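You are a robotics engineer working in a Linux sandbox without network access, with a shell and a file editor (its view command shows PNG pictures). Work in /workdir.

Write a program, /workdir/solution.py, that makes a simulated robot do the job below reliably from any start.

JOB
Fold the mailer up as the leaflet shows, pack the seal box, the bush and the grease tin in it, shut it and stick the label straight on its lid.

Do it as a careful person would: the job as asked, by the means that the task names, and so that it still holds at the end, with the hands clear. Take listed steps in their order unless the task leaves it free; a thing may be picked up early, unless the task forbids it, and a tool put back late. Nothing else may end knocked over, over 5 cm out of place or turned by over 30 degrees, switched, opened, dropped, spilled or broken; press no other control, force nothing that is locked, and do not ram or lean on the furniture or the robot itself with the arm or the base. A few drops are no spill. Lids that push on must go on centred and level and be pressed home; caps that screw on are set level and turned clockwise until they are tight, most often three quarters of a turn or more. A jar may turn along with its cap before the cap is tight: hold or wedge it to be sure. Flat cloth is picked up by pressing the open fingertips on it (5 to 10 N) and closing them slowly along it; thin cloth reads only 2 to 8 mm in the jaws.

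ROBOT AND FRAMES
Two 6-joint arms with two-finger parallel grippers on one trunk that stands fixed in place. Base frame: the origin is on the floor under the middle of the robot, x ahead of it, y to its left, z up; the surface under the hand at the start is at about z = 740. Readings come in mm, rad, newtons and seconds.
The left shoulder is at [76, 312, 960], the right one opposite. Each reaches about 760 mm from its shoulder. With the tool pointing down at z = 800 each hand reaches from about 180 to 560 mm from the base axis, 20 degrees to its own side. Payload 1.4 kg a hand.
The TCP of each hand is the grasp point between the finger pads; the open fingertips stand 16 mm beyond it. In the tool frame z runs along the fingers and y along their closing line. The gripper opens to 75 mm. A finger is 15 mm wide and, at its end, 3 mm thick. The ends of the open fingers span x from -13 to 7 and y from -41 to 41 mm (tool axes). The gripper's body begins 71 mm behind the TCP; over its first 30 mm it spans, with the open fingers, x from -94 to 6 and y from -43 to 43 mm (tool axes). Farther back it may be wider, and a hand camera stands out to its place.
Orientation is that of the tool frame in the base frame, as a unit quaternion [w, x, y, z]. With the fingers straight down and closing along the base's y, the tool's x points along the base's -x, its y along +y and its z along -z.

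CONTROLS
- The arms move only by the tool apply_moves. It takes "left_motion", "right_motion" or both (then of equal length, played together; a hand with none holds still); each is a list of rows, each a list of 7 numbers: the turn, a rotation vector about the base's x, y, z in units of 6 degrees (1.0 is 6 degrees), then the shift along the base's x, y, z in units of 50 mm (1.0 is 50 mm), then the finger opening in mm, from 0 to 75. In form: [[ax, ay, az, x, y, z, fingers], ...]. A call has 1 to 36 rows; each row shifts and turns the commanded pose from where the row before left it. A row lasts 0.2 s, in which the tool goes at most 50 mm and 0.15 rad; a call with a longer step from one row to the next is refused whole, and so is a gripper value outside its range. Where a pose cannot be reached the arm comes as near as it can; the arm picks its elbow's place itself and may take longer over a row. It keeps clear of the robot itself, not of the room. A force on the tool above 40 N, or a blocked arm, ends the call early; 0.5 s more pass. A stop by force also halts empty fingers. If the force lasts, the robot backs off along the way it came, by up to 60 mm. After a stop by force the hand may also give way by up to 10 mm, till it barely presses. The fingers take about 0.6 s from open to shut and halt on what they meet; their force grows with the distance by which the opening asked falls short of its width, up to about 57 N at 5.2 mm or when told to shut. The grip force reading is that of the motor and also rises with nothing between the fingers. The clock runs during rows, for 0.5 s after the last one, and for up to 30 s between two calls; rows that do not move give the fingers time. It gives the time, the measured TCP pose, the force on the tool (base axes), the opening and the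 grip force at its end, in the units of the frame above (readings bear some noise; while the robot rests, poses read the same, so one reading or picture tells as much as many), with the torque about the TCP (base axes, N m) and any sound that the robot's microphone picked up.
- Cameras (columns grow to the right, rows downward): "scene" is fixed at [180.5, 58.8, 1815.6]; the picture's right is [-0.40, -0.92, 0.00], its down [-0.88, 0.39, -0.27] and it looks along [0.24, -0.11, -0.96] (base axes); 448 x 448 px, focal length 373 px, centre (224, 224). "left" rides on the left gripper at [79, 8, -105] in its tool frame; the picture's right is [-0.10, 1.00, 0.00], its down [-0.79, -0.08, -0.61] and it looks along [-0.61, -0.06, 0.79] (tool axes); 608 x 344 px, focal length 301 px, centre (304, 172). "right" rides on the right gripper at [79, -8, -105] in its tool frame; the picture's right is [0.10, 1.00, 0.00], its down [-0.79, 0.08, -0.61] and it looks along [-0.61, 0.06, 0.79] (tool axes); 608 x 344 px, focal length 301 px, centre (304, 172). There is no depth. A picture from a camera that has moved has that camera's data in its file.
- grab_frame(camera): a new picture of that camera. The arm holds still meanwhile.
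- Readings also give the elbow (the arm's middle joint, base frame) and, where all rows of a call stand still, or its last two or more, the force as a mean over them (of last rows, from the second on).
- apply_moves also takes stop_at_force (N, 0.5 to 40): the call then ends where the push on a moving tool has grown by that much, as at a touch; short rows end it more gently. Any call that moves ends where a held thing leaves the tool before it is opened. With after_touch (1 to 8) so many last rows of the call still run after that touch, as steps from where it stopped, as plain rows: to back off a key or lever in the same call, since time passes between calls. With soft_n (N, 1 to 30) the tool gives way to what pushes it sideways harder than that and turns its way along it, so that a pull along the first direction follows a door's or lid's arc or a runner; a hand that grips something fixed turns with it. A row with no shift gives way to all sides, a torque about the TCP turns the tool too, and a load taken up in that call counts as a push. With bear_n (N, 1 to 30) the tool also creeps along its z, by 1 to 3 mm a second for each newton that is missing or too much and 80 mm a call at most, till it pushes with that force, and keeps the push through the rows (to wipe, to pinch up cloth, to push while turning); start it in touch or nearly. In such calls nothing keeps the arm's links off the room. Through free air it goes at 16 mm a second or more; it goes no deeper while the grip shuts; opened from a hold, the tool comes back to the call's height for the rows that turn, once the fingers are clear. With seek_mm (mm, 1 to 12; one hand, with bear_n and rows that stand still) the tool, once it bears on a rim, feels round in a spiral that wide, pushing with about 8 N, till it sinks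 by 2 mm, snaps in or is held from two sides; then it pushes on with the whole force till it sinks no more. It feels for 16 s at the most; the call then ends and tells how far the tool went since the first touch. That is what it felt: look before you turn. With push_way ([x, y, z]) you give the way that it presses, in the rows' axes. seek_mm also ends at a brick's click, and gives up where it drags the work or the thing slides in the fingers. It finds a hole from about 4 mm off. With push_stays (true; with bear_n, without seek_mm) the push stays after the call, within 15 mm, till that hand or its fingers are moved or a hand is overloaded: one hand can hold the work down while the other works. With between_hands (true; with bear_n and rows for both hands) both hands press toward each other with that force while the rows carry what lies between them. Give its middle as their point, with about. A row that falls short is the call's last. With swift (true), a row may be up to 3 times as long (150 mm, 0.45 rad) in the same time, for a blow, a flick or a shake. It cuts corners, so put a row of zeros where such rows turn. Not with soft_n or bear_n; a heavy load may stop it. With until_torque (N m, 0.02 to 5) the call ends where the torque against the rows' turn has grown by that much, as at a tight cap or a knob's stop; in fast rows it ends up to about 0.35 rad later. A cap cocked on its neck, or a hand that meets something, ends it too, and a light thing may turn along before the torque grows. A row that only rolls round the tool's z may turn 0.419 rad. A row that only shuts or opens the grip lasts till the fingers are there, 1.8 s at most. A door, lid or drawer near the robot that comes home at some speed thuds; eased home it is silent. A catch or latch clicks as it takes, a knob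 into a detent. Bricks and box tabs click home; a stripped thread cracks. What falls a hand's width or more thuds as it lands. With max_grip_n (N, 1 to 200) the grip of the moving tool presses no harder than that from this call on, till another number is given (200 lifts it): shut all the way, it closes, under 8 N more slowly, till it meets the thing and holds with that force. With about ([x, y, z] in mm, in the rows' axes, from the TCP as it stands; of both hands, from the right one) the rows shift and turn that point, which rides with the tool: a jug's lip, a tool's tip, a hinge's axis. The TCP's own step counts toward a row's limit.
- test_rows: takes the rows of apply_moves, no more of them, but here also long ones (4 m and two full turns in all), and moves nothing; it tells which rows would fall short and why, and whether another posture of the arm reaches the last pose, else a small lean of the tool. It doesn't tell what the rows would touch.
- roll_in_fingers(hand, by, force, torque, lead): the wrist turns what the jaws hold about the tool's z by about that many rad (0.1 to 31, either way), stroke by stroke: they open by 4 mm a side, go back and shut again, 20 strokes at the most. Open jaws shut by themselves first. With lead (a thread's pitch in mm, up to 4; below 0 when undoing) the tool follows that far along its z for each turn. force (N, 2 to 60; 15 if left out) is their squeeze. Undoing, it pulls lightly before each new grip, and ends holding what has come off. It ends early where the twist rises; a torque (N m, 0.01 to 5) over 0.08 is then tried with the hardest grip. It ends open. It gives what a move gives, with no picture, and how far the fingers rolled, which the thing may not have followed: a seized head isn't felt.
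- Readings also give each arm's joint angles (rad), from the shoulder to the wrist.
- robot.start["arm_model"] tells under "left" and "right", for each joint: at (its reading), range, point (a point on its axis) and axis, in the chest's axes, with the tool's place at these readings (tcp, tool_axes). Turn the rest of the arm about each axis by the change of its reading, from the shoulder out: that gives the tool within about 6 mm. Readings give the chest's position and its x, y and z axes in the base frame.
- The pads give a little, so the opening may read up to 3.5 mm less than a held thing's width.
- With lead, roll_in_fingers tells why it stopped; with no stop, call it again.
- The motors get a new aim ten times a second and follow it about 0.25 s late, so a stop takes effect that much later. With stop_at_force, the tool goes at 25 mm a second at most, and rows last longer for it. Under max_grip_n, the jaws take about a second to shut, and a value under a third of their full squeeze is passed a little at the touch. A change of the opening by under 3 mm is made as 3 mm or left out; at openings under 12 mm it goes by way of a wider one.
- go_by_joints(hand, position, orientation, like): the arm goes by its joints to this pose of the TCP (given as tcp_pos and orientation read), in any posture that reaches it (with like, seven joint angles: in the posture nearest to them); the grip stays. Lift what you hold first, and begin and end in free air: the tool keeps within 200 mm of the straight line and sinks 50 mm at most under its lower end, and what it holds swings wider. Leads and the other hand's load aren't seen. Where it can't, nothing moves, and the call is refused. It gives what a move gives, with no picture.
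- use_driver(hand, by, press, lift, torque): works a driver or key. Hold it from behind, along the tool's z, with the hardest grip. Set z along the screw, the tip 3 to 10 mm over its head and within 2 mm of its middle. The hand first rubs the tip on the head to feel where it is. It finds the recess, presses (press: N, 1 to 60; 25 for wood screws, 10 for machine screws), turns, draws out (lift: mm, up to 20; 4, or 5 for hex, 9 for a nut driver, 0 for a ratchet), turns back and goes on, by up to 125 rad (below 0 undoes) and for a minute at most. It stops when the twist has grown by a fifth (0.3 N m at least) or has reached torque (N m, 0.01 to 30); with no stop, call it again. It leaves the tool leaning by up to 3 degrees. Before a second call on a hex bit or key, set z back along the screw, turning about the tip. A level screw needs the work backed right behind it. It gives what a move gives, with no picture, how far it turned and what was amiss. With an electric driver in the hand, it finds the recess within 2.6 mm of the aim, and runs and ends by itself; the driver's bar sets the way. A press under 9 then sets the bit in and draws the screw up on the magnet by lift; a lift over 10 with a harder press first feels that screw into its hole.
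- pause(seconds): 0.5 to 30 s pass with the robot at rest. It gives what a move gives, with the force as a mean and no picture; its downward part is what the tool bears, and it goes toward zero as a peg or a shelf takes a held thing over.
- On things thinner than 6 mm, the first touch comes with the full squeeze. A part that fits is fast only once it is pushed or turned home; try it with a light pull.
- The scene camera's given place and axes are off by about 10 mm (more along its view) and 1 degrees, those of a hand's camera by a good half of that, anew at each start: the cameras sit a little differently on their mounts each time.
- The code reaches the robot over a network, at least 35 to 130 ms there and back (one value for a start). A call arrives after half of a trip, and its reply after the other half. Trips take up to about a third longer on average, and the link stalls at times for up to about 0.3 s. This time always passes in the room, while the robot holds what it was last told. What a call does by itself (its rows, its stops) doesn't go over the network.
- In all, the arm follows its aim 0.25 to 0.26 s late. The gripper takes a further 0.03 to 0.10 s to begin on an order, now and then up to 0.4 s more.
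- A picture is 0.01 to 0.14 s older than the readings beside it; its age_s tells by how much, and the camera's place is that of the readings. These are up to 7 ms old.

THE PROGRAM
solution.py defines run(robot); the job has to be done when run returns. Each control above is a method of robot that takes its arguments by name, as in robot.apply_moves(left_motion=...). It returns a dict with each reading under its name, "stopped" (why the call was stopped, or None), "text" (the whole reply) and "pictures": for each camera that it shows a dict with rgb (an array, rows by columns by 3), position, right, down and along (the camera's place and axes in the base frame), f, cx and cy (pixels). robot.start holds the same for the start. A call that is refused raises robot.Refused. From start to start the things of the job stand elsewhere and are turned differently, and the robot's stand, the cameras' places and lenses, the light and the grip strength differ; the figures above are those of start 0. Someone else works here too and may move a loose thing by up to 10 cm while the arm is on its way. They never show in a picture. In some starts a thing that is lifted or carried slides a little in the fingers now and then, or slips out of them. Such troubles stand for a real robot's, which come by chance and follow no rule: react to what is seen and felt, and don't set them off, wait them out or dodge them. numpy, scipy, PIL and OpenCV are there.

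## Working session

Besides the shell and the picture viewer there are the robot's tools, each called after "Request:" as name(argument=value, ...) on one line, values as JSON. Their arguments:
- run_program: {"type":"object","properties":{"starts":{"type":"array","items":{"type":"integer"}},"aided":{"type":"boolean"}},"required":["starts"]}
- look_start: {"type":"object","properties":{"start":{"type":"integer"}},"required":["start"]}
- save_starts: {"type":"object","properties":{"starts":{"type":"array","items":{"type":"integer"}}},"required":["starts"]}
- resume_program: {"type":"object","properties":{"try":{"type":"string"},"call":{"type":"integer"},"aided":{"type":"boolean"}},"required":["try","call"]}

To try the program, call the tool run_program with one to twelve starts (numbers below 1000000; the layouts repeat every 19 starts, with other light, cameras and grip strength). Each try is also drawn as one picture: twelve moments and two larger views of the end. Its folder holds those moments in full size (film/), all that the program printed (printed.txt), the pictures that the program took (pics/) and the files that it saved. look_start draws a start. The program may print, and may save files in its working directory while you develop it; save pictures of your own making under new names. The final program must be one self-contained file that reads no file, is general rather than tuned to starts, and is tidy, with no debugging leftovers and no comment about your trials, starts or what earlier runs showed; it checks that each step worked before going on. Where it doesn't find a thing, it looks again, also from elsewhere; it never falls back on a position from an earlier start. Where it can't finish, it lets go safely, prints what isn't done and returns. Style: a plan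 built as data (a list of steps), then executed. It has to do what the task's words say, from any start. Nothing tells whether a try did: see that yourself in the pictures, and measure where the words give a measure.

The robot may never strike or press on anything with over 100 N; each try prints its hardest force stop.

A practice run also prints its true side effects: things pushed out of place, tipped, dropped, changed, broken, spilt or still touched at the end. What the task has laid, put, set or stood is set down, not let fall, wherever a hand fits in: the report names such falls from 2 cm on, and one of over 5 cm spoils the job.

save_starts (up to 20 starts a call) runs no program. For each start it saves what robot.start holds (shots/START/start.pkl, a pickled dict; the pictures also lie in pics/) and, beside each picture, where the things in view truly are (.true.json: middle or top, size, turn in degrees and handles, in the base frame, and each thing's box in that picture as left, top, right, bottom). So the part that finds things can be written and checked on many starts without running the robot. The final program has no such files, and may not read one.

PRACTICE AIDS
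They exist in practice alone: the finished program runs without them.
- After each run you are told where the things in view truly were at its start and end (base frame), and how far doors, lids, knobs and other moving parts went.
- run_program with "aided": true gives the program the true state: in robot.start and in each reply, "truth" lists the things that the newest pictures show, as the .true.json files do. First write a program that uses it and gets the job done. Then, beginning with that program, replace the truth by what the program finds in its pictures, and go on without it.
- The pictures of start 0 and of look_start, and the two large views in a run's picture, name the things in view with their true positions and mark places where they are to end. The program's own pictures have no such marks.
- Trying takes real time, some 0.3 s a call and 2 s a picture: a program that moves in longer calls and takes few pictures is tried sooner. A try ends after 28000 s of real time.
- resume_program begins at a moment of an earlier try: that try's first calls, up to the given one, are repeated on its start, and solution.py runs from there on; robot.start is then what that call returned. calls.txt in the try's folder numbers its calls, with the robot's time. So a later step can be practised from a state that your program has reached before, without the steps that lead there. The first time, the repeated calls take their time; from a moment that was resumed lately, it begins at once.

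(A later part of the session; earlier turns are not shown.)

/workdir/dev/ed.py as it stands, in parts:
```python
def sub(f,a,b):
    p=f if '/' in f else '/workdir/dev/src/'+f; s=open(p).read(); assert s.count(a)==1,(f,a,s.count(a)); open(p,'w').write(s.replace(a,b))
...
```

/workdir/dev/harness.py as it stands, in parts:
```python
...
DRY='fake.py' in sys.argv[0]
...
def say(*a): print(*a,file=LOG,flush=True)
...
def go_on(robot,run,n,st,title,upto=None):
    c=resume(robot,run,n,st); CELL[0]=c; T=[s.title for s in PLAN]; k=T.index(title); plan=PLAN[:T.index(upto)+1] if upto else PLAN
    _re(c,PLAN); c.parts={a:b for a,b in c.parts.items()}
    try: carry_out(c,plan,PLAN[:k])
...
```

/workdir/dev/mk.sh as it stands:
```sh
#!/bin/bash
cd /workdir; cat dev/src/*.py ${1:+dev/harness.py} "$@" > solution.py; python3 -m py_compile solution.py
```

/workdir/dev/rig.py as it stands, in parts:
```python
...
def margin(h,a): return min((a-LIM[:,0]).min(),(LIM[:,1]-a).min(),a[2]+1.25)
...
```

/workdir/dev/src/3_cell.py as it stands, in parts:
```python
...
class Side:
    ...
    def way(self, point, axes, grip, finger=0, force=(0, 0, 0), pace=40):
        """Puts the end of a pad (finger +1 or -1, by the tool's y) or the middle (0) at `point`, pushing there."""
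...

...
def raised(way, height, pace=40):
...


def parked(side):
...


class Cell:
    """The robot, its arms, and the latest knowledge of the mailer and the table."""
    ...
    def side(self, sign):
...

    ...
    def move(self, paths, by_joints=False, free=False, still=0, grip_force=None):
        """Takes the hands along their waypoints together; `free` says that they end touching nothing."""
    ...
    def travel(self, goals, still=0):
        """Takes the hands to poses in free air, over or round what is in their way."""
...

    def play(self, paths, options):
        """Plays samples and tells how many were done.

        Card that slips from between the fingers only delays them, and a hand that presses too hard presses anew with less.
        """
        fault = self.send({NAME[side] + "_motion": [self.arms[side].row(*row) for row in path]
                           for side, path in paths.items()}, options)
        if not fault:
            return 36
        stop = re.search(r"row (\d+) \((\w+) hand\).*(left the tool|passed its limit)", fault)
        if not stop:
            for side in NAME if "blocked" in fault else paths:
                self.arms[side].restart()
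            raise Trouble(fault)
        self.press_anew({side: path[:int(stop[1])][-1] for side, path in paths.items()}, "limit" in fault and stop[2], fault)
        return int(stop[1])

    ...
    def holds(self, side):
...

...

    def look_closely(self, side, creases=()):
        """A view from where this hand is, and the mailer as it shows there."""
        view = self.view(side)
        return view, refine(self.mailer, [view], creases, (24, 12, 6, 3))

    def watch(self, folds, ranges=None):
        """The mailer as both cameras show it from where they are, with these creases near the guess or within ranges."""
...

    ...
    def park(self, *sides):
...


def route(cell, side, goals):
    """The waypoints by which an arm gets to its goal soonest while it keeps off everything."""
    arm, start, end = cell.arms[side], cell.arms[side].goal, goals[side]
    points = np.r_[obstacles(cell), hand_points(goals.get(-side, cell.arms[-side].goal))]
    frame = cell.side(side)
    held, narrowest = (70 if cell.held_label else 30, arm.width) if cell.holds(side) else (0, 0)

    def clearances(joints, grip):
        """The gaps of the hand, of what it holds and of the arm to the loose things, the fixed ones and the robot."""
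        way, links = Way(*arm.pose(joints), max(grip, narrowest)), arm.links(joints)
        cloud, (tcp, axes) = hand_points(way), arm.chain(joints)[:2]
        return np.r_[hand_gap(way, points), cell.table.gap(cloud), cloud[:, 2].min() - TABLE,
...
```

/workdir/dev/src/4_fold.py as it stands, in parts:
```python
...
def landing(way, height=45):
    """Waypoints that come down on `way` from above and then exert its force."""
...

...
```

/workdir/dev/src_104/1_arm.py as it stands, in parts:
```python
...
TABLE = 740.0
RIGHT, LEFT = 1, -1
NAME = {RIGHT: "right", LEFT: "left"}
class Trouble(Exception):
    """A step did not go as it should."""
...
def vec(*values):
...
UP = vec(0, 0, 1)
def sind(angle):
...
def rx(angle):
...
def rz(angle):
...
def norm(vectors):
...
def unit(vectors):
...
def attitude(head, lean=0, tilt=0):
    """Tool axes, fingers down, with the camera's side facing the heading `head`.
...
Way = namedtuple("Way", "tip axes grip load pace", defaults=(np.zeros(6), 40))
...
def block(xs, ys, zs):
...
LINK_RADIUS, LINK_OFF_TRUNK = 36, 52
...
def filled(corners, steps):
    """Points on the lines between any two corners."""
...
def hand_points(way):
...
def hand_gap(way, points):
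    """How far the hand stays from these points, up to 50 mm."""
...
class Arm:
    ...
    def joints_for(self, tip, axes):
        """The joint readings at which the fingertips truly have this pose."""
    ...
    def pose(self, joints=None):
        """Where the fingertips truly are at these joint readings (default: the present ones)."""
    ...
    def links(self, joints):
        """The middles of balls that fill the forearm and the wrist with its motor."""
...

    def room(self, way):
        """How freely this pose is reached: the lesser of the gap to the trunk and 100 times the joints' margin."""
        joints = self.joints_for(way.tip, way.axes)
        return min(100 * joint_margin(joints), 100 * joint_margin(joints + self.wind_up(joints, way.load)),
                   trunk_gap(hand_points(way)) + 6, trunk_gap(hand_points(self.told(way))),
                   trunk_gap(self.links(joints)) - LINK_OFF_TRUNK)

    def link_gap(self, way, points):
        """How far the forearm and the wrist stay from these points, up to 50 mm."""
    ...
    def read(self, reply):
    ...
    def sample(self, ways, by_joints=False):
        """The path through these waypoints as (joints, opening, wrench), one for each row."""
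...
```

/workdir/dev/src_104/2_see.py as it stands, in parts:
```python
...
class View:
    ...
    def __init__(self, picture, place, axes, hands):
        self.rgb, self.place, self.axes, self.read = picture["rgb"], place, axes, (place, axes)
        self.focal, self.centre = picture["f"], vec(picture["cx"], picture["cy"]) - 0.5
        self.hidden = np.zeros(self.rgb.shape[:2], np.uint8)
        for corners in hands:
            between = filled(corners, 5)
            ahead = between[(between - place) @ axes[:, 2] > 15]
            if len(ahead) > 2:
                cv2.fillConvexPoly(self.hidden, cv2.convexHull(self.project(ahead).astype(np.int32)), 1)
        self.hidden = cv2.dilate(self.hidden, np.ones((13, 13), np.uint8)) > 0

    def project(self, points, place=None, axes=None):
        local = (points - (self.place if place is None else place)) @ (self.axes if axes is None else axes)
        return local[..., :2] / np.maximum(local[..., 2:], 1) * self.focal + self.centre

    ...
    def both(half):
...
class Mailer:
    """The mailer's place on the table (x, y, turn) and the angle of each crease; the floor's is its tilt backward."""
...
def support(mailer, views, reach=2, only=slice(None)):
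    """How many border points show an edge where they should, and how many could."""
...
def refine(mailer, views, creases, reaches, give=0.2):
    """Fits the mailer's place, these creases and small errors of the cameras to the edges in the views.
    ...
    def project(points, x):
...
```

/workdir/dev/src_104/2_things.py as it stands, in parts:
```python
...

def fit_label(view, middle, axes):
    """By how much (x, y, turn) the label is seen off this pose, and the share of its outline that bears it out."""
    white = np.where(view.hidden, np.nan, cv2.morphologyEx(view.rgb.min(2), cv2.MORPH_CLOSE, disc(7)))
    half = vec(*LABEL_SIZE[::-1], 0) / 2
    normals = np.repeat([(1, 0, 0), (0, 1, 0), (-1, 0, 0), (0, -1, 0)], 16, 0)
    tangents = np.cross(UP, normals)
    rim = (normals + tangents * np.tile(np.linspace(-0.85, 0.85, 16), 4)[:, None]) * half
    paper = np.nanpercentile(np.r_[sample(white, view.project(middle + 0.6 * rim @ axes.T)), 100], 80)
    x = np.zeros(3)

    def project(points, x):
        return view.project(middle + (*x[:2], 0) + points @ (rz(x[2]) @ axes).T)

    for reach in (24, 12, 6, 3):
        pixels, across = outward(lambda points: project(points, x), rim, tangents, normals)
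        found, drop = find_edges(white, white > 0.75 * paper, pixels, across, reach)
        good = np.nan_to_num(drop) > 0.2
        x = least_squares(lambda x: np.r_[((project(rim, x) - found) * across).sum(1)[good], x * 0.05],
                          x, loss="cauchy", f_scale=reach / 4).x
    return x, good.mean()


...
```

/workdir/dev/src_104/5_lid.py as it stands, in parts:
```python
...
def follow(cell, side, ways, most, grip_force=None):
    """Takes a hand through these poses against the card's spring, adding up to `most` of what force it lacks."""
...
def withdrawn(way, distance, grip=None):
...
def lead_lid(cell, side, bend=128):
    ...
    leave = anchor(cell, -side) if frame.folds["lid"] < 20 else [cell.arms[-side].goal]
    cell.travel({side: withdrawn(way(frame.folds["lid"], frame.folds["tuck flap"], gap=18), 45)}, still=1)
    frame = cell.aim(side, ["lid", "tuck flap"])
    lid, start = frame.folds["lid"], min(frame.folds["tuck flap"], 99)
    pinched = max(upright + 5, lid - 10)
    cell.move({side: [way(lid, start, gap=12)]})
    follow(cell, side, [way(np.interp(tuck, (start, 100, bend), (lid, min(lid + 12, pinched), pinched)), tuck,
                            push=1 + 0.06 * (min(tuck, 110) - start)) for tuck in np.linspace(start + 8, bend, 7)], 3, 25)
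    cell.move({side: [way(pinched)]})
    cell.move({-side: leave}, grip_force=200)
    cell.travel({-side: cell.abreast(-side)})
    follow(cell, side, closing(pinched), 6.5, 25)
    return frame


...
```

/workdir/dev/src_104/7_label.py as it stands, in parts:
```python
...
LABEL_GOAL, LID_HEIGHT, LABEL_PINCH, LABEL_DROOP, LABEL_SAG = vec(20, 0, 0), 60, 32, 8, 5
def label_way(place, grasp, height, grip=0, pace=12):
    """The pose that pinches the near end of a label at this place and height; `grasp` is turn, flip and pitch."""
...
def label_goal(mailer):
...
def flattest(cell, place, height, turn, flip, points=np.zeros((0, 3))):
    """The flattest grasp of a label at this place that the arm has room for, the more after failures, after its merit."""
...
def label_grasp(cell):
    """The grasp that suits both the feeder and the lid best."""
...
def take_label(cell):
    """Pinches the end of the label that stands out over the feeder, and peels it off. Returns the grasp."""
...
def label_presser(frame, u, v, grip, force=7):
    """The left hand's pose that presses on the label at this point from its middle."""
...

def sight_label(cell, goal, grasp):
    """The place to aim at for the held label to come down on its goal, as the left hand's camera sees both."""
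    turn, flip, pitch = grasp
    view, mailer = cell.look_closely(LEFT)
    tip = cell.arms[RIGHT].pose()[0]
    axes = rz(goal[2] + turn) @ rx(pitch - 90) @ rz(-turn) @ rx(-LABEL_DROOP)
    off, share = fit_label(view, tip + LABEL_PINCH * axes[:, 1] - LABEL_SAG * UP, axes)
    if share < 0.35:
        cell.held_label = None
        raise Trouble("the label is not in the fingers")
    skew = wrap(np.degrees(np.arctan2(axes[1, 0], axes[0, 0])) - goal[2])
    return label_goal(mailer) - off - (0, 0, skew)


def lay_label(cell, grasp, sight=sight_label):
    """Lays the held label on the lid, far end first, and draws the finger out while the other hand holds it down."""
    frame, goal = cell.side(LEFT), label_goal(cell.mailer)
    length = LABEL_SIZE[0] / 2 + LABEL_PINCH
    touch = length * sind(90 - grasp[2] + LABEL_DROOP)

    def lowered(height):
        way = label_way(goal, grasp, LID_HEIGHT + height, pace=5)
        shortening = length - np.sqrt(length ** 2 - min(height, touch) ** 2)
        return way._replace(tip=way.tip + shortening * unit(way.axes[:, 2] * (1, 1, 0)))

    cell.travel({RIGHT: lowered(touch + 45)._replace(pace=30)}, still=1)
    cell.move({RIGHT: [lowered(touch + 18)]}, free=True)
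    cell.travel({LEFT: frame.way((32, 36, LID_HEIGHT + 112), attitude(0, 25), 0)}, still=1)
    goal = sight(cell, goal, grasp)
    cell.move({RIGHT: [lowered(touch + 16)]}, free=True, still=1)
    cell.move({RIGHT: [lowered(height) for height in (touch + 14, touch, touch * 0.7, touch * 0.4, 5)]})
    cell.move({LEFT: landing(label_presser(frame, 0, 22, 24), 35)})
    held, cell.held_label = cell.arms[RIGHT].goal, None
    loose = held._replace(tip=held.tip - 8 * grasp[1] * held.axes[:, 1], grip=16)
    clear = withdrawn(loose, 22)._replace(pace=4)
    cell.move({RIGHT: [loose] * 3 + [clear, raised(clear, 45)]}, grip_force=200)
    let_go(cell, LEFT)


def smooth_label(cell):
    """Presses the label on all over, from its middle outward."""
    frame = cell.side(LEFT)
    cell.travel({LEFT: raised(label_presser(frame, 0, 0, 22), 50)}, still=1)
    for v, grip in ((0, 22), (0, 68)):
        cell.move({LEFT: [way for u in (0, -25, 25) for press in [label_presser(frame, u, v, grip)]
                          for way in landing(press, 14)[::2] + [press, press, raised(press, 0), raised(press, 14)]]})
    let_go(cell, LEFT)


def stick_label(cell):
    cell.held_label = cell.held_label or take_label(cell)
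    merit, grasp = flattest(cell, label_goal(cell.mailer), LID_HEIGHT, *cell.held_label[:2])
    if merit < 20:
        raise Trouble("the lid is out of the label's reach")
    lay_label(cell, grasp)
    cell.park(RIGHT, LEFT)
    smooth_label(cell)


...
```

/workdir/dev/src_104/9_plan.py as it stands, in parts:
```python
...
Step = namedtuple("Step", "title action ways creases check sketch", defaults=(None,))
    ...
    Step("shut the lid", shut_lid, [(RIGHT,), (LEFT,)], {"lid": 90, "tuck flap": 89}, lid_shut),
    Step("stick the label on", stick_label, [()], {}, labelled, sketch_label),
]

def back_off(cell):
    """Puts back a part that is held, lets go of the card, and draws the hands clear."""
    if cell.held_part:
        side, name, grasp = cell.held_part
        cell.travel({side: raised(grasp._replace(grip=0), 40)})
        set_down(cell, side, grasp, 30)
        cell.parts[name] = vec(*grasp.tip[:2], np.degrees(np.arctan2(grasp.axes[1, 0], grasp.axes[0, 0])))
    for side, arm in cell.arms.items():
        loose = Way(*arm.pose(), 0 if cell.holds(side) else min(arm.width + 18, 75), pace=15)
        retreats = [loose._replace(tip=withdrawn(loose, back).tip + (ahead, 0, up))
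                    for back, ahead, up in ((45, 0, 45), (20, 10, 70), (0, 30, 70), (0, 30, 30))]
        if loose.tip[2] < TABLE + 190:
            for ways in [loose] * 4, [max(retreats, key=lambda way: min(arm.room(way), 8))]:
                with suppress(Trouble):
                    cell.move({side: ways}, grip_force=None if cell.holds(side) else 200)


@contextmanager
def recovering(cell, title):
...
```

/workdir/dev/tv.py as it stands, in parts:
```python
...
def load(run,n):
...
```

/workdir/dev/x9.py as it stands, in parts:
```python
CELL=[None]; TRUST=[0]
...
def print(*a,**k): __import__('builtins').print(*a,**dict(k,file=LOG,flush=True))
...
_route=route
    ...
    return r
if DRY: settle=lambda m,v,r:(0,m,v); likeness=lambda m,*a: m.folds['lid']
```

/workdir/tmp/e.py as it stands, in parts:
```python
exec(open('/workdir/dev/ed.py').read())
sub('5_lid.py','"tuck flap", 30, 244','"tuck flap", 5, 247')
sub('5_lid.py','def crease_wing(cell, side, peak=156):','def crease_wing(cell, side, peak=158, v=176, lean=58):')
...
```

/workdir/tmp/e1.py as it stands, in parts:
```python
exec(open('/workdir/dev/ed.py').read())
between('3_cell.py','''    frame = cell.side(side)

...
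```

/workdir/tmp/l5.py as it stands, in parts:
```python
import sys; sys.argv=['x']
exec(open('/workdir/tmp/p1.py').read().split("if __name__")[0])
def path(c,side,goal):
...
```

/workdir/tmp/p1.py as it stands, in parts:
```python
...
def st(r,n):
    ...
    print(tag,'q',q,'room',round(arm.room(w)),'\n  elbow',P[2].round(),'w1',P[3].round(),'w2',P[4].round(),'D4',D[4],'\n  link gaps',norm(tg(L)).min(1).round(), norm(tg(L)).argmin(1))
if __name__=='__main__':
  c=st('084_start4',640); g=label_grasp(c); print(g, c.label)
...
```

View /workdir/tmp/a.png

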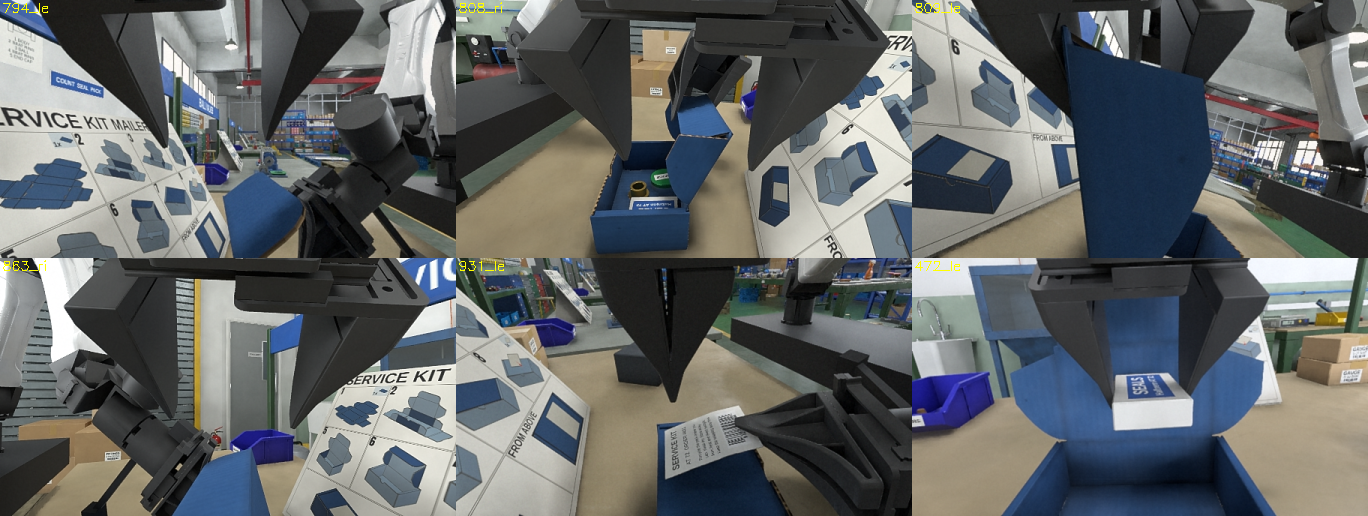

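```bash
cd /workdir; for s in 23 28 30 34 35 36 39 46 48 51 52; do grep "lead_lid:32" runs/104_start$s/trace.txt | grep " [LR] at" | while read n rest; do echo "$s $n $(echo $rest | cut -d' ' -f2-) | $(awk -v n=$n '$2=="watch" && $1>n {print $3,$4,$8,$9,$10,$11}' runs/104_start$s/log.txt | head -3 | sed 's/\.[0-9]*//g' | tr '\n' ';')"; done; done; cat > tmp/l7.py <<'E'
import sys; sys.argv=['x']
exec(open('/workdir/tmp/p1.py').read().split("if __name__")[0])
def put(c,side,w): a=c.arms[side]; a.goal=w; a.aim=a.joints=a.joints_for(w.tip,w.axes)
def body(a,w): return np.r_[hand_points(w),(a.links(a.joints_for(w.tip,w.axes))[:,None]+36*unit(block(*[(-1,0,1)]*3))).reshape(-1,3)]
c=st('104_start51',901); c.failures=[]; c.mailer=Mailer(pickle.load(open('/workdir/runs/104_start51/v/931.pkl','rb'))['m'][0],c.mailer.folds)
g=label_grasp(c); m,g=flattest(c,label_goal(c.mailer),60,*g[:2]); print(g)
w=label_way(label_goal(c.mailer),g,65,16); put(c,RIGHT,raised(withdrawn(w,22),50)); put(c,LEFT,raised(label_presser(c.side(LEFT),0,22,24),60))
G={s:parked(s) for s in NAME}; S={s:c.arms[s].sample(_route(c,s,G),True) for s in NAME}
for a,b in zip(S[RIGHT],S[LEFT]):
    R,L=c.arms[RIGHT],c.arms[LEFT]; wr,wl=Way(*R.pose(a[0]),a[1]),Way(*L.pose(b[0]),b[1]); B=body(L,wl)
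    print(((wr.tip-c.mailer.origin)@c.mailer.axes).round(),((wl.tip-c.mailer.origin)@c.mailer.axes).round(),round(hand_gap(wr,B)),round(R.link_gap(wr,B)),norm(R.links(a[0])[:,None]-L.links(b[0])).min().round())
E
python3 tmp/l7.py
```

```text
23 649 L at -21 38 142 err 2 6 9 cmd 0 0 0 F 2 -2 -3 w 39 g 3 | l=9/11 tf=118/120 [-2 -4 1] ;l=73/73 tf=116/134 [ 4 6 -0];
28 665 L at -22 37 138 err 2 6 5 cmd 0 0 0 F 0 -2 -1 w 38 g 2 | l=-1/1 tf=128/126 [-16 -7 0] ;l=75/73 tf=128/118 [-18 0 0] ;
30 670 L at -22 36 141 err 1 9 9 cmd 0 0 0 F 3 -2 -4 w 39 g 2 | l=9/11 tf=116/118 [ -3 -11 0];l=73/74 tf=102/129 [8 3 0] ;
34 715 L at -25 36 139 err 2 4 6 cmd 0 0 0 F 0 -2 -1 w 40 g 2 | l=6/14 tf=121/121 [-11 -5 0] ;l=71/71 tf=104/143 [5 2 0] ;
35 647 L at -29 37 142 err 2 7 10 cmd 0 0 0 F 1 -1 -1 w 39 g 2 | l=12/15 tf=113/115 [-1 -6 1 ];l=71/71 tf=107/138 [11 6 -1 ];
36 800 L at -25 34 141 err 1 8 9 cmd 0 0 0 F 2 -1 -1 w 39 g 2 | l=13/15 tf=113/117 [-1 -4 2] ;l=71/71 tf=106/138 [ 7 6 -0];
39 682 L at -26 42 143 err 1 6 8 cmd 0 0 0 F 1 -1 -2 w 38 g 2 | l=-0/2 tf=131/127 [-14 -7 2] ;l=67/66 tf=130/119 [-14 -2 1] ;
46 814 L at -32 43 139 err 2 3 5 cmd 0 0 0 F 0 -2 -2 w 38 g 2 | l=0/2 tf=128/125 [-3 -2 1 ];l=50/54 tf=137/115 [-7 1 0] ;l=74/74 tf=134/124 [-10 2 0] ;
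48 644 L at -21 42 141 err 3 4 7 cmd 0 0 0 F 0 1 -2 w 38 g 1 | l=5/7 tf=125/123 [-5 -3 1] ;l=72/72 tf=133/125 [-6 1 0] ;
51 803 L at -24 52 140 err 1 22 7 cmd 0 0 0 F 1 -3 0 w 46 g 20 | l=-24/-7 tf=128/126 [-39 -8 -0] ;l=31/48 tf=141/113 [-71 -19 -3] ;l=42/68 tf=131/95 [-97 -20 -3] ;
51 872 R at 18 30 138 err -2 -4 5 cmd 0 0 0 F -1 1 -1 w 40 g 1 | l=27/25 tf=107/108 [10 -2 -1] ;l=63/64 tf=132/133 [11 -3 -1] ;l=71/71 tf=130/121 [11 -5 -0] ;
52 674 L at -25 35 142 err 2 7 10 cmd 0 0 0 F 1 0 -3 w 39 g 3 | l=15/17 tf=111/116 [ 0 -3 1];l=72/73 tf=102/129 [14 5 -0] ;
(np.float64(-15.0), 1, 79)
[ 38. -33. 124.] [-11.  22. 128.] 32 50 162.0
[ 62. -16. 129.] [-42.  19. 134.] 17 50 158.0
[ 87.  -1. 133.] [-71.  14. 139.] 11 27 134.0
[113.  11. 138.] [-100.    8.  145.] 29 22 131.0
[138.  20. 142.] [-128.   -1.  150.] 50 27 151.0
[163.  27. 146.] [-154.  -12.  155.] 50 47 189.0
[188.  32. 150.] [-179.  -25.  160.] 50 50 234.0
[212.  34. 153.] [-202.  -39.  164.] 50 50 282.0
[235.  34. 157.] [-224.  -55.  169.] 50 50 330.0
[258.  33. 160.] [-244.  -72.  172.] 50 50 379.0
[279.  30. 163.] [-262.  -90.  176.] 50 50 430.0
[298.  25. 166.] [-279. -109.  179.] 50 50 481.0
[317.  19. 169.] [-293. -129.  182.] 50 50 532.0
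[334.  12. 172.] [-306. -150.  185.] 50 50 579.0
[349.   4. 175.] [-317. -171.  187.] 50 50 609.0
[363.  -4. 178.] [-325. -192.  189.] 50 50 627.0
[375. -13. 180.] [-332. -213.  190.] 50 50 643.0
```

```bash
cd /workdir; cat dev/src/8_place.py; cat dev/dry.py
```

```text
# ---------------------------------------------------------------- making room

USUAL_PLACE, SLIDE_COST = vec(430, -20, -92), 25
PLACES = block(np.arange(294, 511, 12), np.arange(-130, 201, 15), np.arange(-114, -65, 6))


class Rehearsal(Cell):
    """A stand-in for the cell that notes the hands' poses instead of moving them."""

    def __init__(self, cell, mailer):
        vars(self).update(vars(cell), arms=deepcopy(cell.arms), mailer=mailer, parts={}, clicked=False, poses={RIGHT: [], LEFT: []})
        self.home()
        self.poses = {RIGHT: [], LEFT: []}

    def move(self, paths, by_joints=False, free=False, still=0, grip_force=None):
        for side, ways in paths.items():
            arm = self.arms[side]
            self.poses[side] += ways
            arm.goal, arm.width = ways[-1], 66
            arm.joints = arm.aim = arm.joints_for(arm.goal.tip, arm.goal.axes)

    def travel(self, goals, still=0):
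        self.move({side: [way] for side, way in goals.items()})

    def aim(self, side, creases=()):
        return self.side(side)

    def watch(self, folds, ranges=None):
        return self.mailer.changed(folds={name: angle + 2.5 for name, angle in folds.items()})

    def grips(self, side, name):
        return True


def placed(places, points):
    """Points given in the mailer's frame, for each of these places of it."""
    turns = Rotation.from_rotvec(np.outer(places[:, 2], UP), degrees=True).as_matrix()
    return points @ turns.transpose(0, 2, 1) + (places * (1, 1, 0) + TABLE * UP)[:, None], turns


def thinned(points, axis):
    """Of the points in each 8 mm column along this axis, the one that is least along it."""
    points = points[np.argsort(points[:, axis])]
    columns = np.round(np.delete(points, axis, 1) / 8) @ (1, 1000)
    return points[np.unique(columns, return_index=True)[1]]


class Needs:
    """What a step asks of the mailer's place: the hands' poses, and the space that they and the card take."""

    def __init__(self, cell, action, arguments, mailer):
        stand_in = Rehearsal(cell, mailer)
        action(stand_in, *arguments)
        self.arguments, self.poses = arguments, {}
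        for side, ways in ((side, ways) for side, ways in stand_in.poses.items() if ways):
            arm, axes = cell.arms[side], np.array([way.axes for way in ways])
            tcps = np.array([way.tip for way in ways]) - axes @ TIP
            joints = np.array([arm.joints_for(way.tip, way.axes) for way in ways])
            wound = joints + [arm.wind_up(angles, way.load) for angles, way in zip(joints, ways)]
            self.poses[side] = ((tcps - mailer.origin) @ mailer.axes, mailer.axes.T @ axes,
                                np.array([joints, wound]) - arm.inverse(tcps, axes))
        hands = np.concatenate([hand_points(way) for ways in stand_in.poses.values() for way in ways])
        told = np.concatenate([hand_points(cell.arms[side].told(way))
                               for side, ways in stand_in.poses.items() for way in ways] + [hands])
        hands, told, card = ((points - mailer.origin) @ mailer.axes for points in (hands, told, mailer.surface(7)))
        low = thinned(np.r_[hands, card], 2)
        self.space = np.r_[low[norm(low[:, :2] / (150, 100)) > 1], thinned(told[(told[:, 2] > 36) & (told[:, 1] < -90)], 1)]
        self.feet = thinned(np.r_[hands[hands[:, 2] < 5], block((-91, 91), (-75, 54), (0,))], 2)
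        self.everywhere = self.rooms(cell, PLACES)

    def rooms(self, cell, places):
        """For each place, how many mm or hundredths of a rad the step has to spare there."""
        rooms = cell.table.behind_edge(placed(places, self.feet)[0]).min(1)
        for side, (tcps, axes, offsets) in self.poses.items():
            tcps, turns = placed(places, tcps)
            joints = cell.arms[side].inverse(tcps, turns[:, None] @ axes)[:, None] + offsets
            rooms = np.minimum(rooms, 100 * joint_margin(joints).min((1, 2)))
        near = rooms > -8
        if near.any():
            rooms[near] = np.minimum(rooms[near], cell.table.gap(placed(places[near], self.space)[0]) - 4)
        return rooms


def rehearse(cell, plan):
    """Works out what each step needs, and the room that it has at each place on the table."""
    mailer = Mailer(USUAL_PLACE)
    for step in plan:
        cell.needs[step.title] = [Needs(cell, step.sketch or step.action, arguments, mailer) for arguments in step.ways]
        mailer = mailer.changed(folds=step.creases)


def schedule(cell, steps, slides):
    """For each of these steps, the mailer's place and the way to do it, with much room and few slides in all.

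    The more `slides` have just been made, the less another is worth; so is a way that has failed near that place.
    """
    here = cell.mailer.place
    places, low = np.r_[[here], PLACES], (cell.mailer.surface(14) - cell.mailer.origin) @ cell.mailer.axes
    rooms = [np.array([np.r_[needs.rooms(cell, places[:1]), needs.everywhere - 2] for needs in cell.needs[step.title]])
             for step in steps]
    for arguments, place in cell.failures:
        room, near = rooms[0][steps[0].ways.index(arguments)], norm((places - place) * (1, 1, 4)) < 35
        room[near] = room[near].clip(max=25) - 7
    totals = [np.zeros(len(places))]
    for room in rooms[::-1]:
        room = room.max(0)
        totals.insert(0, (26 - room).clip(0) ** 2 / 12 + 30 * (6 - room).clip(0) - 0.02 * room
                      + np.minimum(totals[0], totals[0].min() + SLIDE_COST))
    totals[0][1:] += SLIDE_COST * 2 ** slides + 0.05 * norm((PLACES - here) * (1, 1, 4))
    for _ in range(60):
        best = np.argmin(totals[0])
        gaps = cell.table.gap(placed(np.linspace(here, places[best], 8), low)[0])
        if gaps.min() >= min(gaps[0] - 3, 8):
            break
        totals[0][best] += 1000
    chosen = []
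    for step, room, total in zip(steps, rooms, totals):
        if total[best] > total.min() + SLIDE_COST:
            best = np.argmin(total + 0.05 * norm((places - places[best]) * (1, 1, 4)))
        chosen.append((places[best], cell.needs[step.title][np.argmax(room[:, best].clip(max=25))]))
    return chosen


def slide_by_wall(cell, shift):
    """Carries the mailer along the table by a finished side wall, as far as an arm reaches. Returns how far."""
    def grasp(side, lean, share):
        return anchor_grasp(Side(cell.mailer.changed(shift * share), side), lean)._replace(grip=0)

    def merit(side, lean, share):
        room = cell.room(side, *(cell.side(side).shifted(grasp(side, lean, k), 0, -20 * up, 55 * up)
                                 for k in (0, share) for up in (0, 0.5, 1)))
        return min(room, 12) + 0.03 * room + 5 * share + 0.1 * lean

    side, lean, share = max(product(cell.mailer.walled, (50, 36, 22), (0.3, 0.6, 1)), key=lambda choice: merit(*choice))
    if merit(side, lean, share) < 10:
        return slide_by_pressing(cell, shift)
    end = grasp(side, lean, share)
    cell.park(-side)
    anchor(cell, side, 0, lean)
    cell.move({side: [end]}, still=1)
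    cell.move({side: [end._replace(grip=38)] * 3 + [withdrawn(raised(end, 40), 25, 38)]}, grip_force=200)
    return shift * share


def slide_by_pressing(cell, shift):
    """Drags the mailer along the table under the fingertips of both hands, as far as they reach. Returns how far."""
    mailer = cell.mailer
    card = mailer.surface(10)
    if mailer.folds["lid"] > 70:
        spots, card = [(72, 0, LID_HEIGHT)], card[:0]
    else:
        spots = [(u, v, CARD) for u, v in ((140, 20), (140, -15), (50, 10), (20, 10))]
        if mailer.folds["back wall"] < 4:
            spots.append((70, 165, CARD))
        card = card[card[:, 2] > TABLE + 8]

    def presser(side, share, spot, head, lean):
        return Side(mailer.changed(shift * share), side).way(spot + UP * 7 * sind(lean), attitude(head, lean), 40,
                                                             force=-8 * UP, pace=12)

    def options(side, share):
        for pose in product(spots, (0, -30, 30, -60), (5, 24, 42)):
            start, end = presser(side, 0, *pose), presser(side, share, *pose)
            room = min(cell.room(side, start, end, raised(start, 60), raised(end, 60)), 2 * hand_gap(start, card),
                       8 + 0.5 * cell.arms[side].link_gap(start, card))
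            yield min(room, 11) + 0.1 * min(room, 25) + 0.02 * pose[0][0], share, pose

    def merit(pair):
        right, left = (presser(side, 0, *option[2]) for side, option in zip(NAME, pair))
        return pair[0][0] + pair[1][0] + 6 * pair[0][1] + min(hand_gap(right, hand_points(left)), 30)

    pair = max((pair for share in (0.4, 1) for pair in product(*(sorted(options(side, share))[-8:] for side in NAME))), key=merit)
    paths = {side: [presser(side, share * k, *pose) for k in (0, 0.3, 0.6, 0.85, 1, 1)] for side, (_, share, pose) in zip(NAME, pair)}
    drags = {side: 3 * unit(path[-1].tip - path[0].tip) for side, path in paths.items()}
    cell.home()
    cell.travel({side: raised(path[0], 60) for side, path in paths.items()})
    cell.move({side: landing(path[0]) for side, path in paths.items()})
    for k in range(1, 6):
        cell.move({side: [path[k]._replace(load=path[k].load + np.r_[drags[side], 0, 0, 0])] for side, path in paths.items()})
        for side, arm in cell.arms.items():
            drag = drags[side] + 0.2 * arm.shortfall() * (1, 1, 0)
            drags[side] = unit(drag) * min(norm(drag), 9)
    cell.move({side: path[-1:] for side, path in paths.items()})
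    let_go(cell, RIGHT, LEFT)
    return shift * pair[0][1]


def slide(cell, place):
    by_wall = cell.mailer.walled and cell.mailer.folds["lid"] < 70
    cell.look(shift=(slide_by_wall if by_wall else slide_by_pressing)(cell, place - cell.mailer.place))


def make_room(cell, steps):
    """Clears the parts away and slides the mailer till the first of these steps can be done. Returns its arguments."""
    slides = 0
    for _ in range(12):
        chosen = schedule(cell, steps, slides)
        place, needs = chosen[0]
        card = (cell.mailer.surface(14) - cell.mailer.origin) @ cell.mailer.axes
        swept = np.concatenate([*placed(np.linspace(cell.mailer.place, place, 6), card)[0]]
                               + [placed(spot[None], later.space)[0][0] for spot, later in chosen])
        cell.keep_clear = thinned(swept[swept[:, 2] < TABLE + 28], 2)
        in_the_way = [name for name, spot in cell.parts.items()
                      if distance_to(part_rim(name, spot), cell.keep_clear).min() < 16]
        if in_the_way and steps[0].action is not pack:
            move_aside(cell, in_the_way[0])
        elif (place != cell.mailer.place).any():
            slide(cell, place)
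            slides += 1
        else:
            cell.home()
            return needs.arguments
    raise Trouble("the mailer does not go where there is room for the step")
def search_place(m,*a):
    t=FAKE.tr['mailer']; return Mailer((*t['centre'][:2],t['yaw']))
def locate_camera(m,v): return np.eye(6)
def locate_fingers(a,v): return np.zeros((0,3)),np.zeros((0,2)),np.zeros((0,2))
from scipy.spatial import ConvexHull
def _inside(parts,P,m=0):
    d=np.full(len(P),1e9)
    for part in parts:
        E=ConvexHull(part).equations; d=np.minimum(d,(P@E[:,:3].T+E[:,3]).max(1))
    return d
def _dense(parts): return np.concatenate([(p[:,None]+(p-p[:,None])*k).reshape(-1,3) for p in parts for k in(0,.25,.5)])
def tube(a,b,r):
    d=unit(b-a); x=unit(np.cross(d,(.3,.5,.8))); y=np.cross(d,x); return np.array([e+r*(x*cosd(k)+y*sind(k)) for e in(a,b) for k in range(0,360,60)])
def links(arm,q):
    _,R,P,D=arm.chain(q); o=D[4]*np.sign(D[4]@(P[4]-P[2])+1e-9) if 0 else D[4]
    return [tube(P[4]-30*o,P[4]+88*o,32),tube(P[3],P[4],36),tube(P[2]+(P[3]-P[2])*.2,P[3],36)]
_mv=_move
def _move(cell,paths,by_joints=False,*a,**k):
    import inspect
    who=[f for f in inspect.stack() if f.function not in('_move','traced','<module>')][:2]; who='/'.join(f'{f.function}:{f.lineno}' for f in who)
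    S={s:cell.arms[s].sample(w,by_joints) for s,w in paths.items()}; n=max(map(len,S.values())); surf=cell.mailer.surface(6); lab=RASTER[::6,::6][RASTER[::6,::6]>=0]; names=list(PANELS); out={}
    def note(k,v,lim,i):
        if v<lim and v<out.get(k,(1e9,))[0]: out[k]=(round(float(v),2 if 'joint' in k else None),f'{i+1}/{n}')
    for i in range(n):
        H={}
        for s,a_ in cell.arms.items():
            q,g,_=S[s][min(i,len(S[s])-1)] if s in S else (a_.aim,a_.goal.grip,0); t,R=a_.pose(q); H[s]=[p@R.T+t for p in hand_parts(g)]+links(a_,q)
            if s not in S: continue
            h=NAME[s][0]; m=np.minimum(q-JOINT_RANGE[:,0],JOINT_RANGE[:,1]-q); note(f'{h} joint{m.argmin()}',m.min(),.06,i); P=_dense(H[s])
            note(h+' table',P[:,2].min()-TABLE,-1.5,i); note(h+' slab',trunk_gap(hand_points(Way(t,R,g))),2,i)
            for tag,parts,lim in(('finger',H[s][:4],-1),('body',H[s][4:],6)):
                d=_inside(parts,surf); note(f'{h} {tag} {short(names[lab[d.argmin()]])}',d.min(),lim,i)
        PN=['f+t','f+r','f-t','f-r','body','wrist','cam','motor','link','fore']
        d=[(_inside([p],_dense(H[-g])).min(),NAME[g][0]+PN[k]) for g in NAME for k,p in enumerate(H[g])]; note('hands '+min(d)[1],min(d)[0],15,i)
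    if out: print('  ',who,out)
    _mv(cell,paths,by_joints,*a,**k)
def _cg(cell,side,name): cell.arms[side].width=PARTS[name].width-1; return True
Cell.grips=_cg
def _pl(k): t=FAKE.tr[k]; return vec(*t['centre'][:2],t['yaw'])
def spot_label(v,*a): return _pl('label')
def spot_part(k,v,*a):
    c=CELL[0]
    return _pl(k) if c.table is None else c.parts.get(k,c.mailer.place)
def refine(m,*a,**k): return m
def fit_label(*a): return np.zeros(3),1
def fit_errors(*a): return 0
def _tinit(s,views,loose,label):
    import glob
    s.shape=np.array([150,280,60]); solid=np.zeros(s.shape,bool); p=_pl('label'); e,f=ROOM[FAKE.i%19]; s.edge=vec(0,e); my=_pl('mailer')[1]
    for zone in TRUNK_ZONES: solid[tuple(slice(low, high + 1) for low, high in s.cells(zone))] = True
    solid[s.cells(block(np.arange(-62,63,3),np.arange(-25,100,3),np.arange(0,76,5))@rz(p[2]).T+(*p[:2],TABLE))]=True
    solid[s.cells(feeder_points(p,-45))]=True; X,Y,Z=np.indices(s.shape)*5; solid|=(Z<np.maximum(77,1.5*(X+100-f)))&(X+100>f)&(abs(Y-700-my)<260)
    s.gaps=(distance_transform_edt(~solid)*5).clip(0,99).astype('u1')
Table.__init__=_tinit
ROOM=pickle.load(open('/workdir/dev/room.pkl','rb'))
def area_inside(*a): return 9999
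Cell.watch=Rehearsal.watch
_sf=Arm.shortfall
Arm.shortfall=lambda a:_sf(a)*(norm(a.goal.load[:3])<15)
```

```bash
cd /workdir; cat > tmp/e2.py <<'E'
exec(open('/workdir/dev/ed.py').read())
between('2_see.py','''        self.hidden = np.zeros(self.rgb.shape[:2], np.uint8)''','''    def project(self, points, place''','''        self.hidden = self.covered(hands)

    def covered(self, bodies):
        """Where these convex bodies show in the picture, with a margin."""
        mask = np.zeros(self.rgb.shape[:2], np.uint8)
        for corners in bodies:
            between = filled(corners, 5)
            ahead = between[(between - self.place) @ self.axes[:, 2] > 15]
            if len(ahead) > 2:
                cv2.fillConvexPoly(mask, cv2.convexHull(self.project(ahead).astype(np.int32)), 1)
        return cv2.dilate(mask, np.ones((13, 13), np.uint8)) > 0

''')
between('3_cell.py','''    def look_closely(''','''    def watch(''','''    def look_closely(self, side, creases=(), covers=()):
        """A view from where this hand is, and the mailer as it shows there beside these covering bodies."""
        view, fits = self.view(side), []
        for reaches in (8, 4, 3), (24, 12, 6, 3):
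            trial = copy(view)
            trial.hidden = view.hidden | view.covered(covers)
            mailer = refine(self.mailer, [trial], creases, reaches)
            fits.append((*support(mailer, [trial]), trial.place, trial.axes, mailer))
        found, sought, view.place, view.axes, mailer = max(fits, key=lambda fit: fit[0])
        if found < 0.5 * sought - 15:
            raise Trouble("the mailer is not where it was")
        return view, mailer

''')
between('3_cell.py','''    def travel(self, goals, still=0):''','''    def play(''','''    def travel(self, goals, still=0):
        """Takes the hands to poses in free air, over or round what is in their way; in turn if they would meet."""
        routes = {side: route(self, side, goals) if self.table else [goals[side]] for side in goals}
        if len(goals) > 1:
            right, left = ([Way(*arm.pose(joints), grip) for joints, grip, _ in arm.sample(routes[side], True)]
                           for side, arm in self.arms.items())
            gaps = [self.arms_gap({RIGHT: a, LEFT: b}) for a, b in zip(right, left)]
            if min(gaps) < min(25, gaps[0], gaps[-1]):
                for side in LEFT, RIGHT:
                    self.travel({side: goals[side]}, still)
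                return
        self.move(routes, True, True, still)

    def arms_gap(self, ways):
        """How far the arms are apart, up to 50 mm, with the hands at these poses or else where they are."""
        right, left = (ways.get(side, self.arms[side].goal) for side in (RIGHT, LEFT))
        points = self.arms[LEFT].body(left)
        return min(hand_gap(right, points), self.arms[RIGHT].link_gap(right, points))

''')
sub('3_cell.py','''hand_points(goals.get(-side, cell.arms[-side].goal))]''','''cell.arms[-side].body(goals.get(-side, cell.arms[-side].goal))]''')
sub('1_arm.py','''    def room(self, way):''','''    def body(self, way):
        """Points on the hand, the wrist and the forearm at this waypoint."""
        balls = self.links(self.joints_for(way.tip, way.axes))[:, None] + LINK_RADIUS * unit(block(*[(-1, 0, 1)] * 3))
        return np.r_[hand_points(way), balls.reshape(-1, 3)]

    def room(self, way):''')
between('9_plan.py','''        retreats = [loose._replace(''','''@contextmanager''','''        retreats = [loose._replace(tip=withdrawn(loose, back).tip + (ahead, -side * out, up)) for back, ahead, out, up
                    in ((45, 0, 0, 45), (20, 10, 0, 70), (0, 30, 0, 70), (0, 30, 0, 30), (0, 10, 50, 50))]
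        if loose.tip[2] < TABLE + 190:
            for ways in [loose] * 4, [max(retreats, key=lambda way: min(arm.room(way), cell.arms_gap({side: way}) - 22, 8))]:
                with suppress(Trouble):
                    cell.move({side: ways}, grip_force=None if cell.holds(side) else 200)


''')
sub('5_lid.py','''    cell.move({side: [way(pinched)]})
''','''    if cell.arms[side].width > way(pinched).grip + 4:
        follow(cell, side, [way(pinched)._replace(grip=way(pinched).grip + play) for play in (16, 16, 8, 0)], 4, 25)
    cell.move({side: [way(pinched)]})
''')
between('7_label.py','''def sight_label(''','''    off, share = fit_label(view, tip''','''def overlook_lid(cell):
    """Takes the left hand to where its camera sees the whole lid between the open fingers."""
    cell.travel({LEFT: cell.side(LEFT).way((60, 5, LID_HEIGHT + 125), attitude(0, 3), 75)}, still=1)


def sight_label(cell, goal, grasp):
    """The place to aim at for the held label to come down on its goal, as the left hand's camera sees both."""
    turn, flip, pitch = grasp
    axes = rz(goal[2] + turn) @ rx(pitch - 90) @ rz(-turn) @ rx(-LABEL_DROOP)
    middle = cell.arms[RIGHT].pose()[0] + LABEL_PINCH * axes[:, 1] - LABEL_SAG * UP
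    view, mailer = cell.look_closely(LEFT, covers=[middle + block((-42, 42), (-52, 52), (0,)) @ axes.T])
''')
sub('7_label.py','''fit_label(view, tip + LABEL_PINCH * axes[:, 1] - LABEL_SAG * UP, axes)''','''fit_label(view, middle, axes)''')
sub('7_label.py','''    cell.travel({LEFT: frame.way((32, 36, LID_HEIGHT + 112), attitude(0, 25), 0)}, still=1)
''','''    overlook_lid(cell)
''')
between('7_label.py','''def stick_label(cell):''',None,'''def bring_label(cell):
    cell.held_label = cell.held_label or take_label(cell)
    merit, grasp = flattest(cell, label_goal(cell.mailer), LID_HEIGHT, *cell.held_label[:2])
    if merit < 20:
        raise Trouble("the lid is out of the label's reach")
    lay_label(cell, grasp)
    cell.park(RIGHT, LEFT)


def sketch_label(cell):
    lay_label(cell, (*label_grasp(cell)[:2], 64), lambda cell, goal, grasp: goal)


def labelled(cell, most_shift, most_turn):
    """Whether the label is seen lying on the lid, no further off its goal than this."""
    cell.park(RIGHT)
    overlook_lid(cell)
    view, mailer = cell.look_closely(LEFT)
    off, share = fit_label(view, vec(*label_goal(mailer)[:2], TABLE + LID_HEIGHT), mailer.axes)
    return share > 0.5 and norm(off[:2]) < most_shift and abs(off[2]) < most_turn
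''')
sub('7_label.py','''    frame = cell.side(LEFT)
    cell.travel({LEFT: raised(label_presser(frame, 0, 0, 22), 50)}, still=1)''','''    frame = cell.side(LEFT)
    cell.park(RIGHT)
    cell.travel({LEFT: raised(label_presser(frame, 0, 0, 22), 50)}, still=1)''')
sub('9_plan.py','''    Step("stick the label on", stick_label, [()], {}, labelled, sketch_label),
''','''    Step("lay the label on the lid", bring_label, [()], {}, partial(labelled, most_shift=40, most_turn=20), sketch_label),
    Step("press the label on straight", smooth_label, [()], {}, partial(labelled, most_shift=15, most_turn=6)),
''')
sub('/workdir/dev/x9.py','''if DRY: settle=''','''if DRY: support=lambda *a:vec(99,99)
if DRY: settle=''')
E
python3 tmp/e2.py; head -30 dev/src/1_arm.py; cat >> dev/x9.py <<'E'
_fl=fit_label
def fit_label(v,m,a):
    r=_fl(v,m,a); c=CELL[0]; say('  ',c.robot.n,'label fit',r[0],round(r[1],2)); return r
_lc=Cell.look_closely
def loud_lc(c,s,creases=(),covers=()):
    v,m=_lc(c,s,creases,covers)
    if not DRY and c.mailer.folds['lid']>70: w=copy(v); w.hidden=v.hidden|v.covered(covers); say('  ',c.robot.n,'lid fit',m.place-c.mailer.place,v.place-v.read[0],support(m,[w]))
    return v,m
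Cell.look_closely=loud_lc
E
dev/mk.sh dev/x9.py; time OMP_NUM_THREADS=1 FAST=1 N=4 dev/dryall.sh 11 13
```

```text
"""Fold a roll-end mailer, pack three parts in it, shut it and label it.

Lengths are in mm, forces in N and angles in degrees, but for the arms' joints (rad).
The mailer's own frame has its origin under the middle of its floor, u to the right,
v toward the lid and z up. Moves are written for its right side and mirrored for the left.
"""
import re
from collections import defaultdict, namedtuple
from contextlib import contextmanager, suppress
from copy import copy, deepcopy
from functools import cached_property, lru_cache, partial, reduce
from itertools import product

import cv2
import numpy as np
from scipy.ndimage import distance_transform_edt, map_coordinates
from scipy.optimize import least_squares
from scipy.sparse.csgraph import shortest_path
from scipy.spatial import ConvexHull
from scipy.spatial.transform import Rotation

TABLE = 740.0
RIGHT, LEFT = 1, -1
NAME = {RIGHT: "right", LEFT: "left"}


class Trouble(Exception):
    """A step did not go as it should."""


11 slides 5 aside 2 == call 523 t=1014 press the label on straight ok rooms 26 23 28 22 22 26 48 35 38 23 20 56 24 66 95 91 79 32 36 29 20 23 29
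13 slides 7 aside 3 == call 561 t=1061 press the label on straight ok rooms 1 3 21 26 26 26 26 38 26 28 24 29 29 66 70 70 70 21 39 29 31 23 25
real	1m13.648s
user	2m19.:00s
sys	0m2.677s
```

```bash
cd /workdir; cat > tmp/l8.py <<'E'
import sys; sys.argv=['x']
exec(open('/workdir/tmp/p1.py').read().split("if __name__")[0])
c=st('104_start30',697); c.failures=[]
for yaw in (-75,-100):
  c.mailer=Mailer((440,20,yaw),c.mailer.folds)
  L=c.side(LEFT).way((60, 5, LID_HEIGHT + 125), attitude(0, 3), 75); P=label_presser(c.side(LEFT),0,22,24)
  mids=[Way(*c.arms[LEFT].pose(q),g) for a in [c.arms[LEFT]] for a.goal,a.aim in [(L,a.joints_for(L.tip,L.axes))] for q,g,_ in a.sample(landing(P,35)[:2])]
  print(yaw,c.arms[LEFT].room(L).round())
  for flip in (1,-1):
    for pitch in (58,79):
        o=[]
        for turn in range(-45,46,15):
            w=label_way(label_goal(c.mailer),(turn,flip,pitch),60+77*sind(98-pitch)+18); w2=label_way(label_goal(c.mailer),(turn,flip,pitch),65)
            o.append('%d/%d'%(c.arms_gap({RIGHT:w,LEFT:L}),min(c.arms_gap({RIGHT:w2,LEFT:m}) for m in mids)) if c.arms[RIGHT].room(w)>0 else '-')
        print(flip,pitch,*o)
E
python3 tmp/l8.py; sed -n '/^def go_on/,/^def /p' dev/harness.py; grep "== call" runs/104_start51/log.txt | tail -7;  grep "== call" runs/104_start30/log.txt | tail -8 | head -2
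```

```text
-75 11.0
1 58 -17/10 -6/19 7/25 23/27 32/26 41/24 49/20
1 79 24/17 28/28 - - - - -
-1 58 - - - 34/27 39/26 41/25 49/25
-1 79 - - - - - - 50/27
-100 3.0
1 58 - - 7/25 23/27 32/26 41/24 49/20
1 79 - - 32/28 49/29 - - -
-1 58 - - - - - 41/25 49/25
-1 79 - - - - - - -
def go_on(robot,run,n,st,title,upto=None):
    c=resume(robot,run,n,st); CELL[0]=c; T=[s.title for s in PLAN]; k=T.index(title); plan=PLAN[:T.index(upto)+1] if upto else PLAN
    _re(c,PLAN); c.parts={a:b for a,b in c.parts.items()}
    try: carry_out(c,plan,PLAN[:k])
    except Trouble as t: say('STOP',t)
    c.park(RIGHT,LEFT)
== call 644 t=1106 pack the grease tin ok
== call 664 t=1140 pack the bush ok
== call 713 t=1231 fold the right lid wing in ok
== call 762 t=1322 fold the left lid wing in ok
== call 787 t=1368 fold the tuck flap in ok
== call 842 t=1449 shut the lid FAILED
== call 901 t=1542 shut the lid ok
== call 654 t=1241 fold the tuck flap in ok
== call 697 t=1309 shut the lid ok
```

```bash
cd /workdir; cat > tmp/e3.py <<'E'
exec(open('/workdir/dev/ed.py').read())
between('7_label.py','''def overlook_lid(''','''def sight_label''','''def overlook_lid(cell):
    """Takes the left hand to where its camera sees the whole lid between the open fingers, as steeply as it can."""
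    ways = [cell.side(LEFT).way((-LABEL_GOAL[0], 0, LID_HEIGHT + 20) + axes @ (80, 0, -105), axes, 75)
            for lean in (3, 12, 22) for head in (0, -20, 20, 40) for axes in [attitude(head, lean)]]
    cell.travel({LEFT: max(ways, key=lambda way: min(cell.room(LEFT, way), cell.arms_gap({LEFT: way}) - 12, 16))}, still=1)


''')
E
python3 tmp/e3.py; cat > dev/x10.py <<'E'
@guard
def run(robot): go_on(robot,104,787,51,'shut the lid')
E
dev/mk.sh dev/x9.py; cat > tmp/l8.py <<'E'
import sys; sys.argv=['x']
exec(open('/workdir/tmp/p1.py').read().split("if __name__")[0])
c=st('104_start30',697); c.failures=[]
def tr(g,still=0): c.L=g[LEFT]
c.travel=tr
for pl in ((440,20,-75),(440,20,-100),(460,110,-75),(415,-45,-76)):
  c.mailer=Mailer(pl,c.mailer.folds); print(pl)
  for flip in (1,-1):
    for pitch in (58,79):
        o=[]
        for turn in range(-45,46,15):
            w=label_way(label_goal(c.mailer),(turn,flip,pitch),60+77*sind(98-pitch)+18); c.arms[RIGHT].goal=w; overlook_lid(c)
            o.append('%d/%d%s'%(c.arms_gap({LEFT:c.L}),c.room(LEFT,c.L),((c.L.tip-c.mailer.origin)@c.mailer.axes).astype(int)) if c.arms[RIGHT].room(w)>0 else '-')
        print(flip,pitch,*o)
E
python3 tmp/l8.py; dev/mk.sh dev/x9.py dev/x10.py
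```

```text
(440, 20, -75)
1 58 9/7[-66  72 147] 23/7[-66  72 147] 20/27[-74  34 166] 34/27[-74  34 166] 30/43[-80   0 166] 40/43[-80   0 166] 32/20[-60 -29 180]
1 79 22/7[-60  29 180] 25/44[-86  38 147] - - - - -
-1 58 - - - 40/43[-80   0 166] 44/43[-80   0 166] 30/20[-60 -29 180] 34/20[-60 -29 180]
-1 79 - - - - - - 50/20[-60 -29 180]
(440, 20, -100)
1 58 - - 20/0[-86  38 147] 17/8[-65   0 180] 30/25[-80   0 166] 40/25[-80   0 166] 32/16[-60 -29 180]
1 79 - - 22/25[-80   0 166] 41/25[-80   0 166] - - -
-1 58 - - - - - 30/16[-60 -29 180] 34/16[-60 -29 180]
-1 79 - - - - - - -
(460, 110, -75)
1 58 - 22/6[-45  54 180] 21/15[-60  29 180] 34/26[-74  34 166] 29/22[-65   0 180] 40/22[-65   0 180] 46/22[-65   0 180]
1 79 - 30/15[-60  29 180] 48/26[-74  34 166] - 50/22[-65   0 180] 50/22[-65   0 180] 50/22[-65   0 180]
-1 58 - - - 34/22[-65   0 180] 36/22[-65   0 180] 40/22[-65   0 180] 46/22[-65   0 180]
-1 79 - - 49/22[-65   0 180] 50/22[-65   0 180] 50/22[-65   0 180] 50/22[-65   0 180] 50/22[-65   0 180]
(415, -45, -76)
1 58 9/10[-66  72 147] 23/10[-66  72 147] 41/10[-66  72 147] 34/25[-74  34 166] 30/41[-80   0 166] 40/41[-80   0 166] 50/41[-80   0 166]
1 79 28/10[-66  72 147] - - - - - -
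-1 58 - - - 40/41[-80   0 166] 44/41[-80   0 166] 46/41[-80   0 166] 50/41[-80   0 166]
-1 79 - - - - - - -
```

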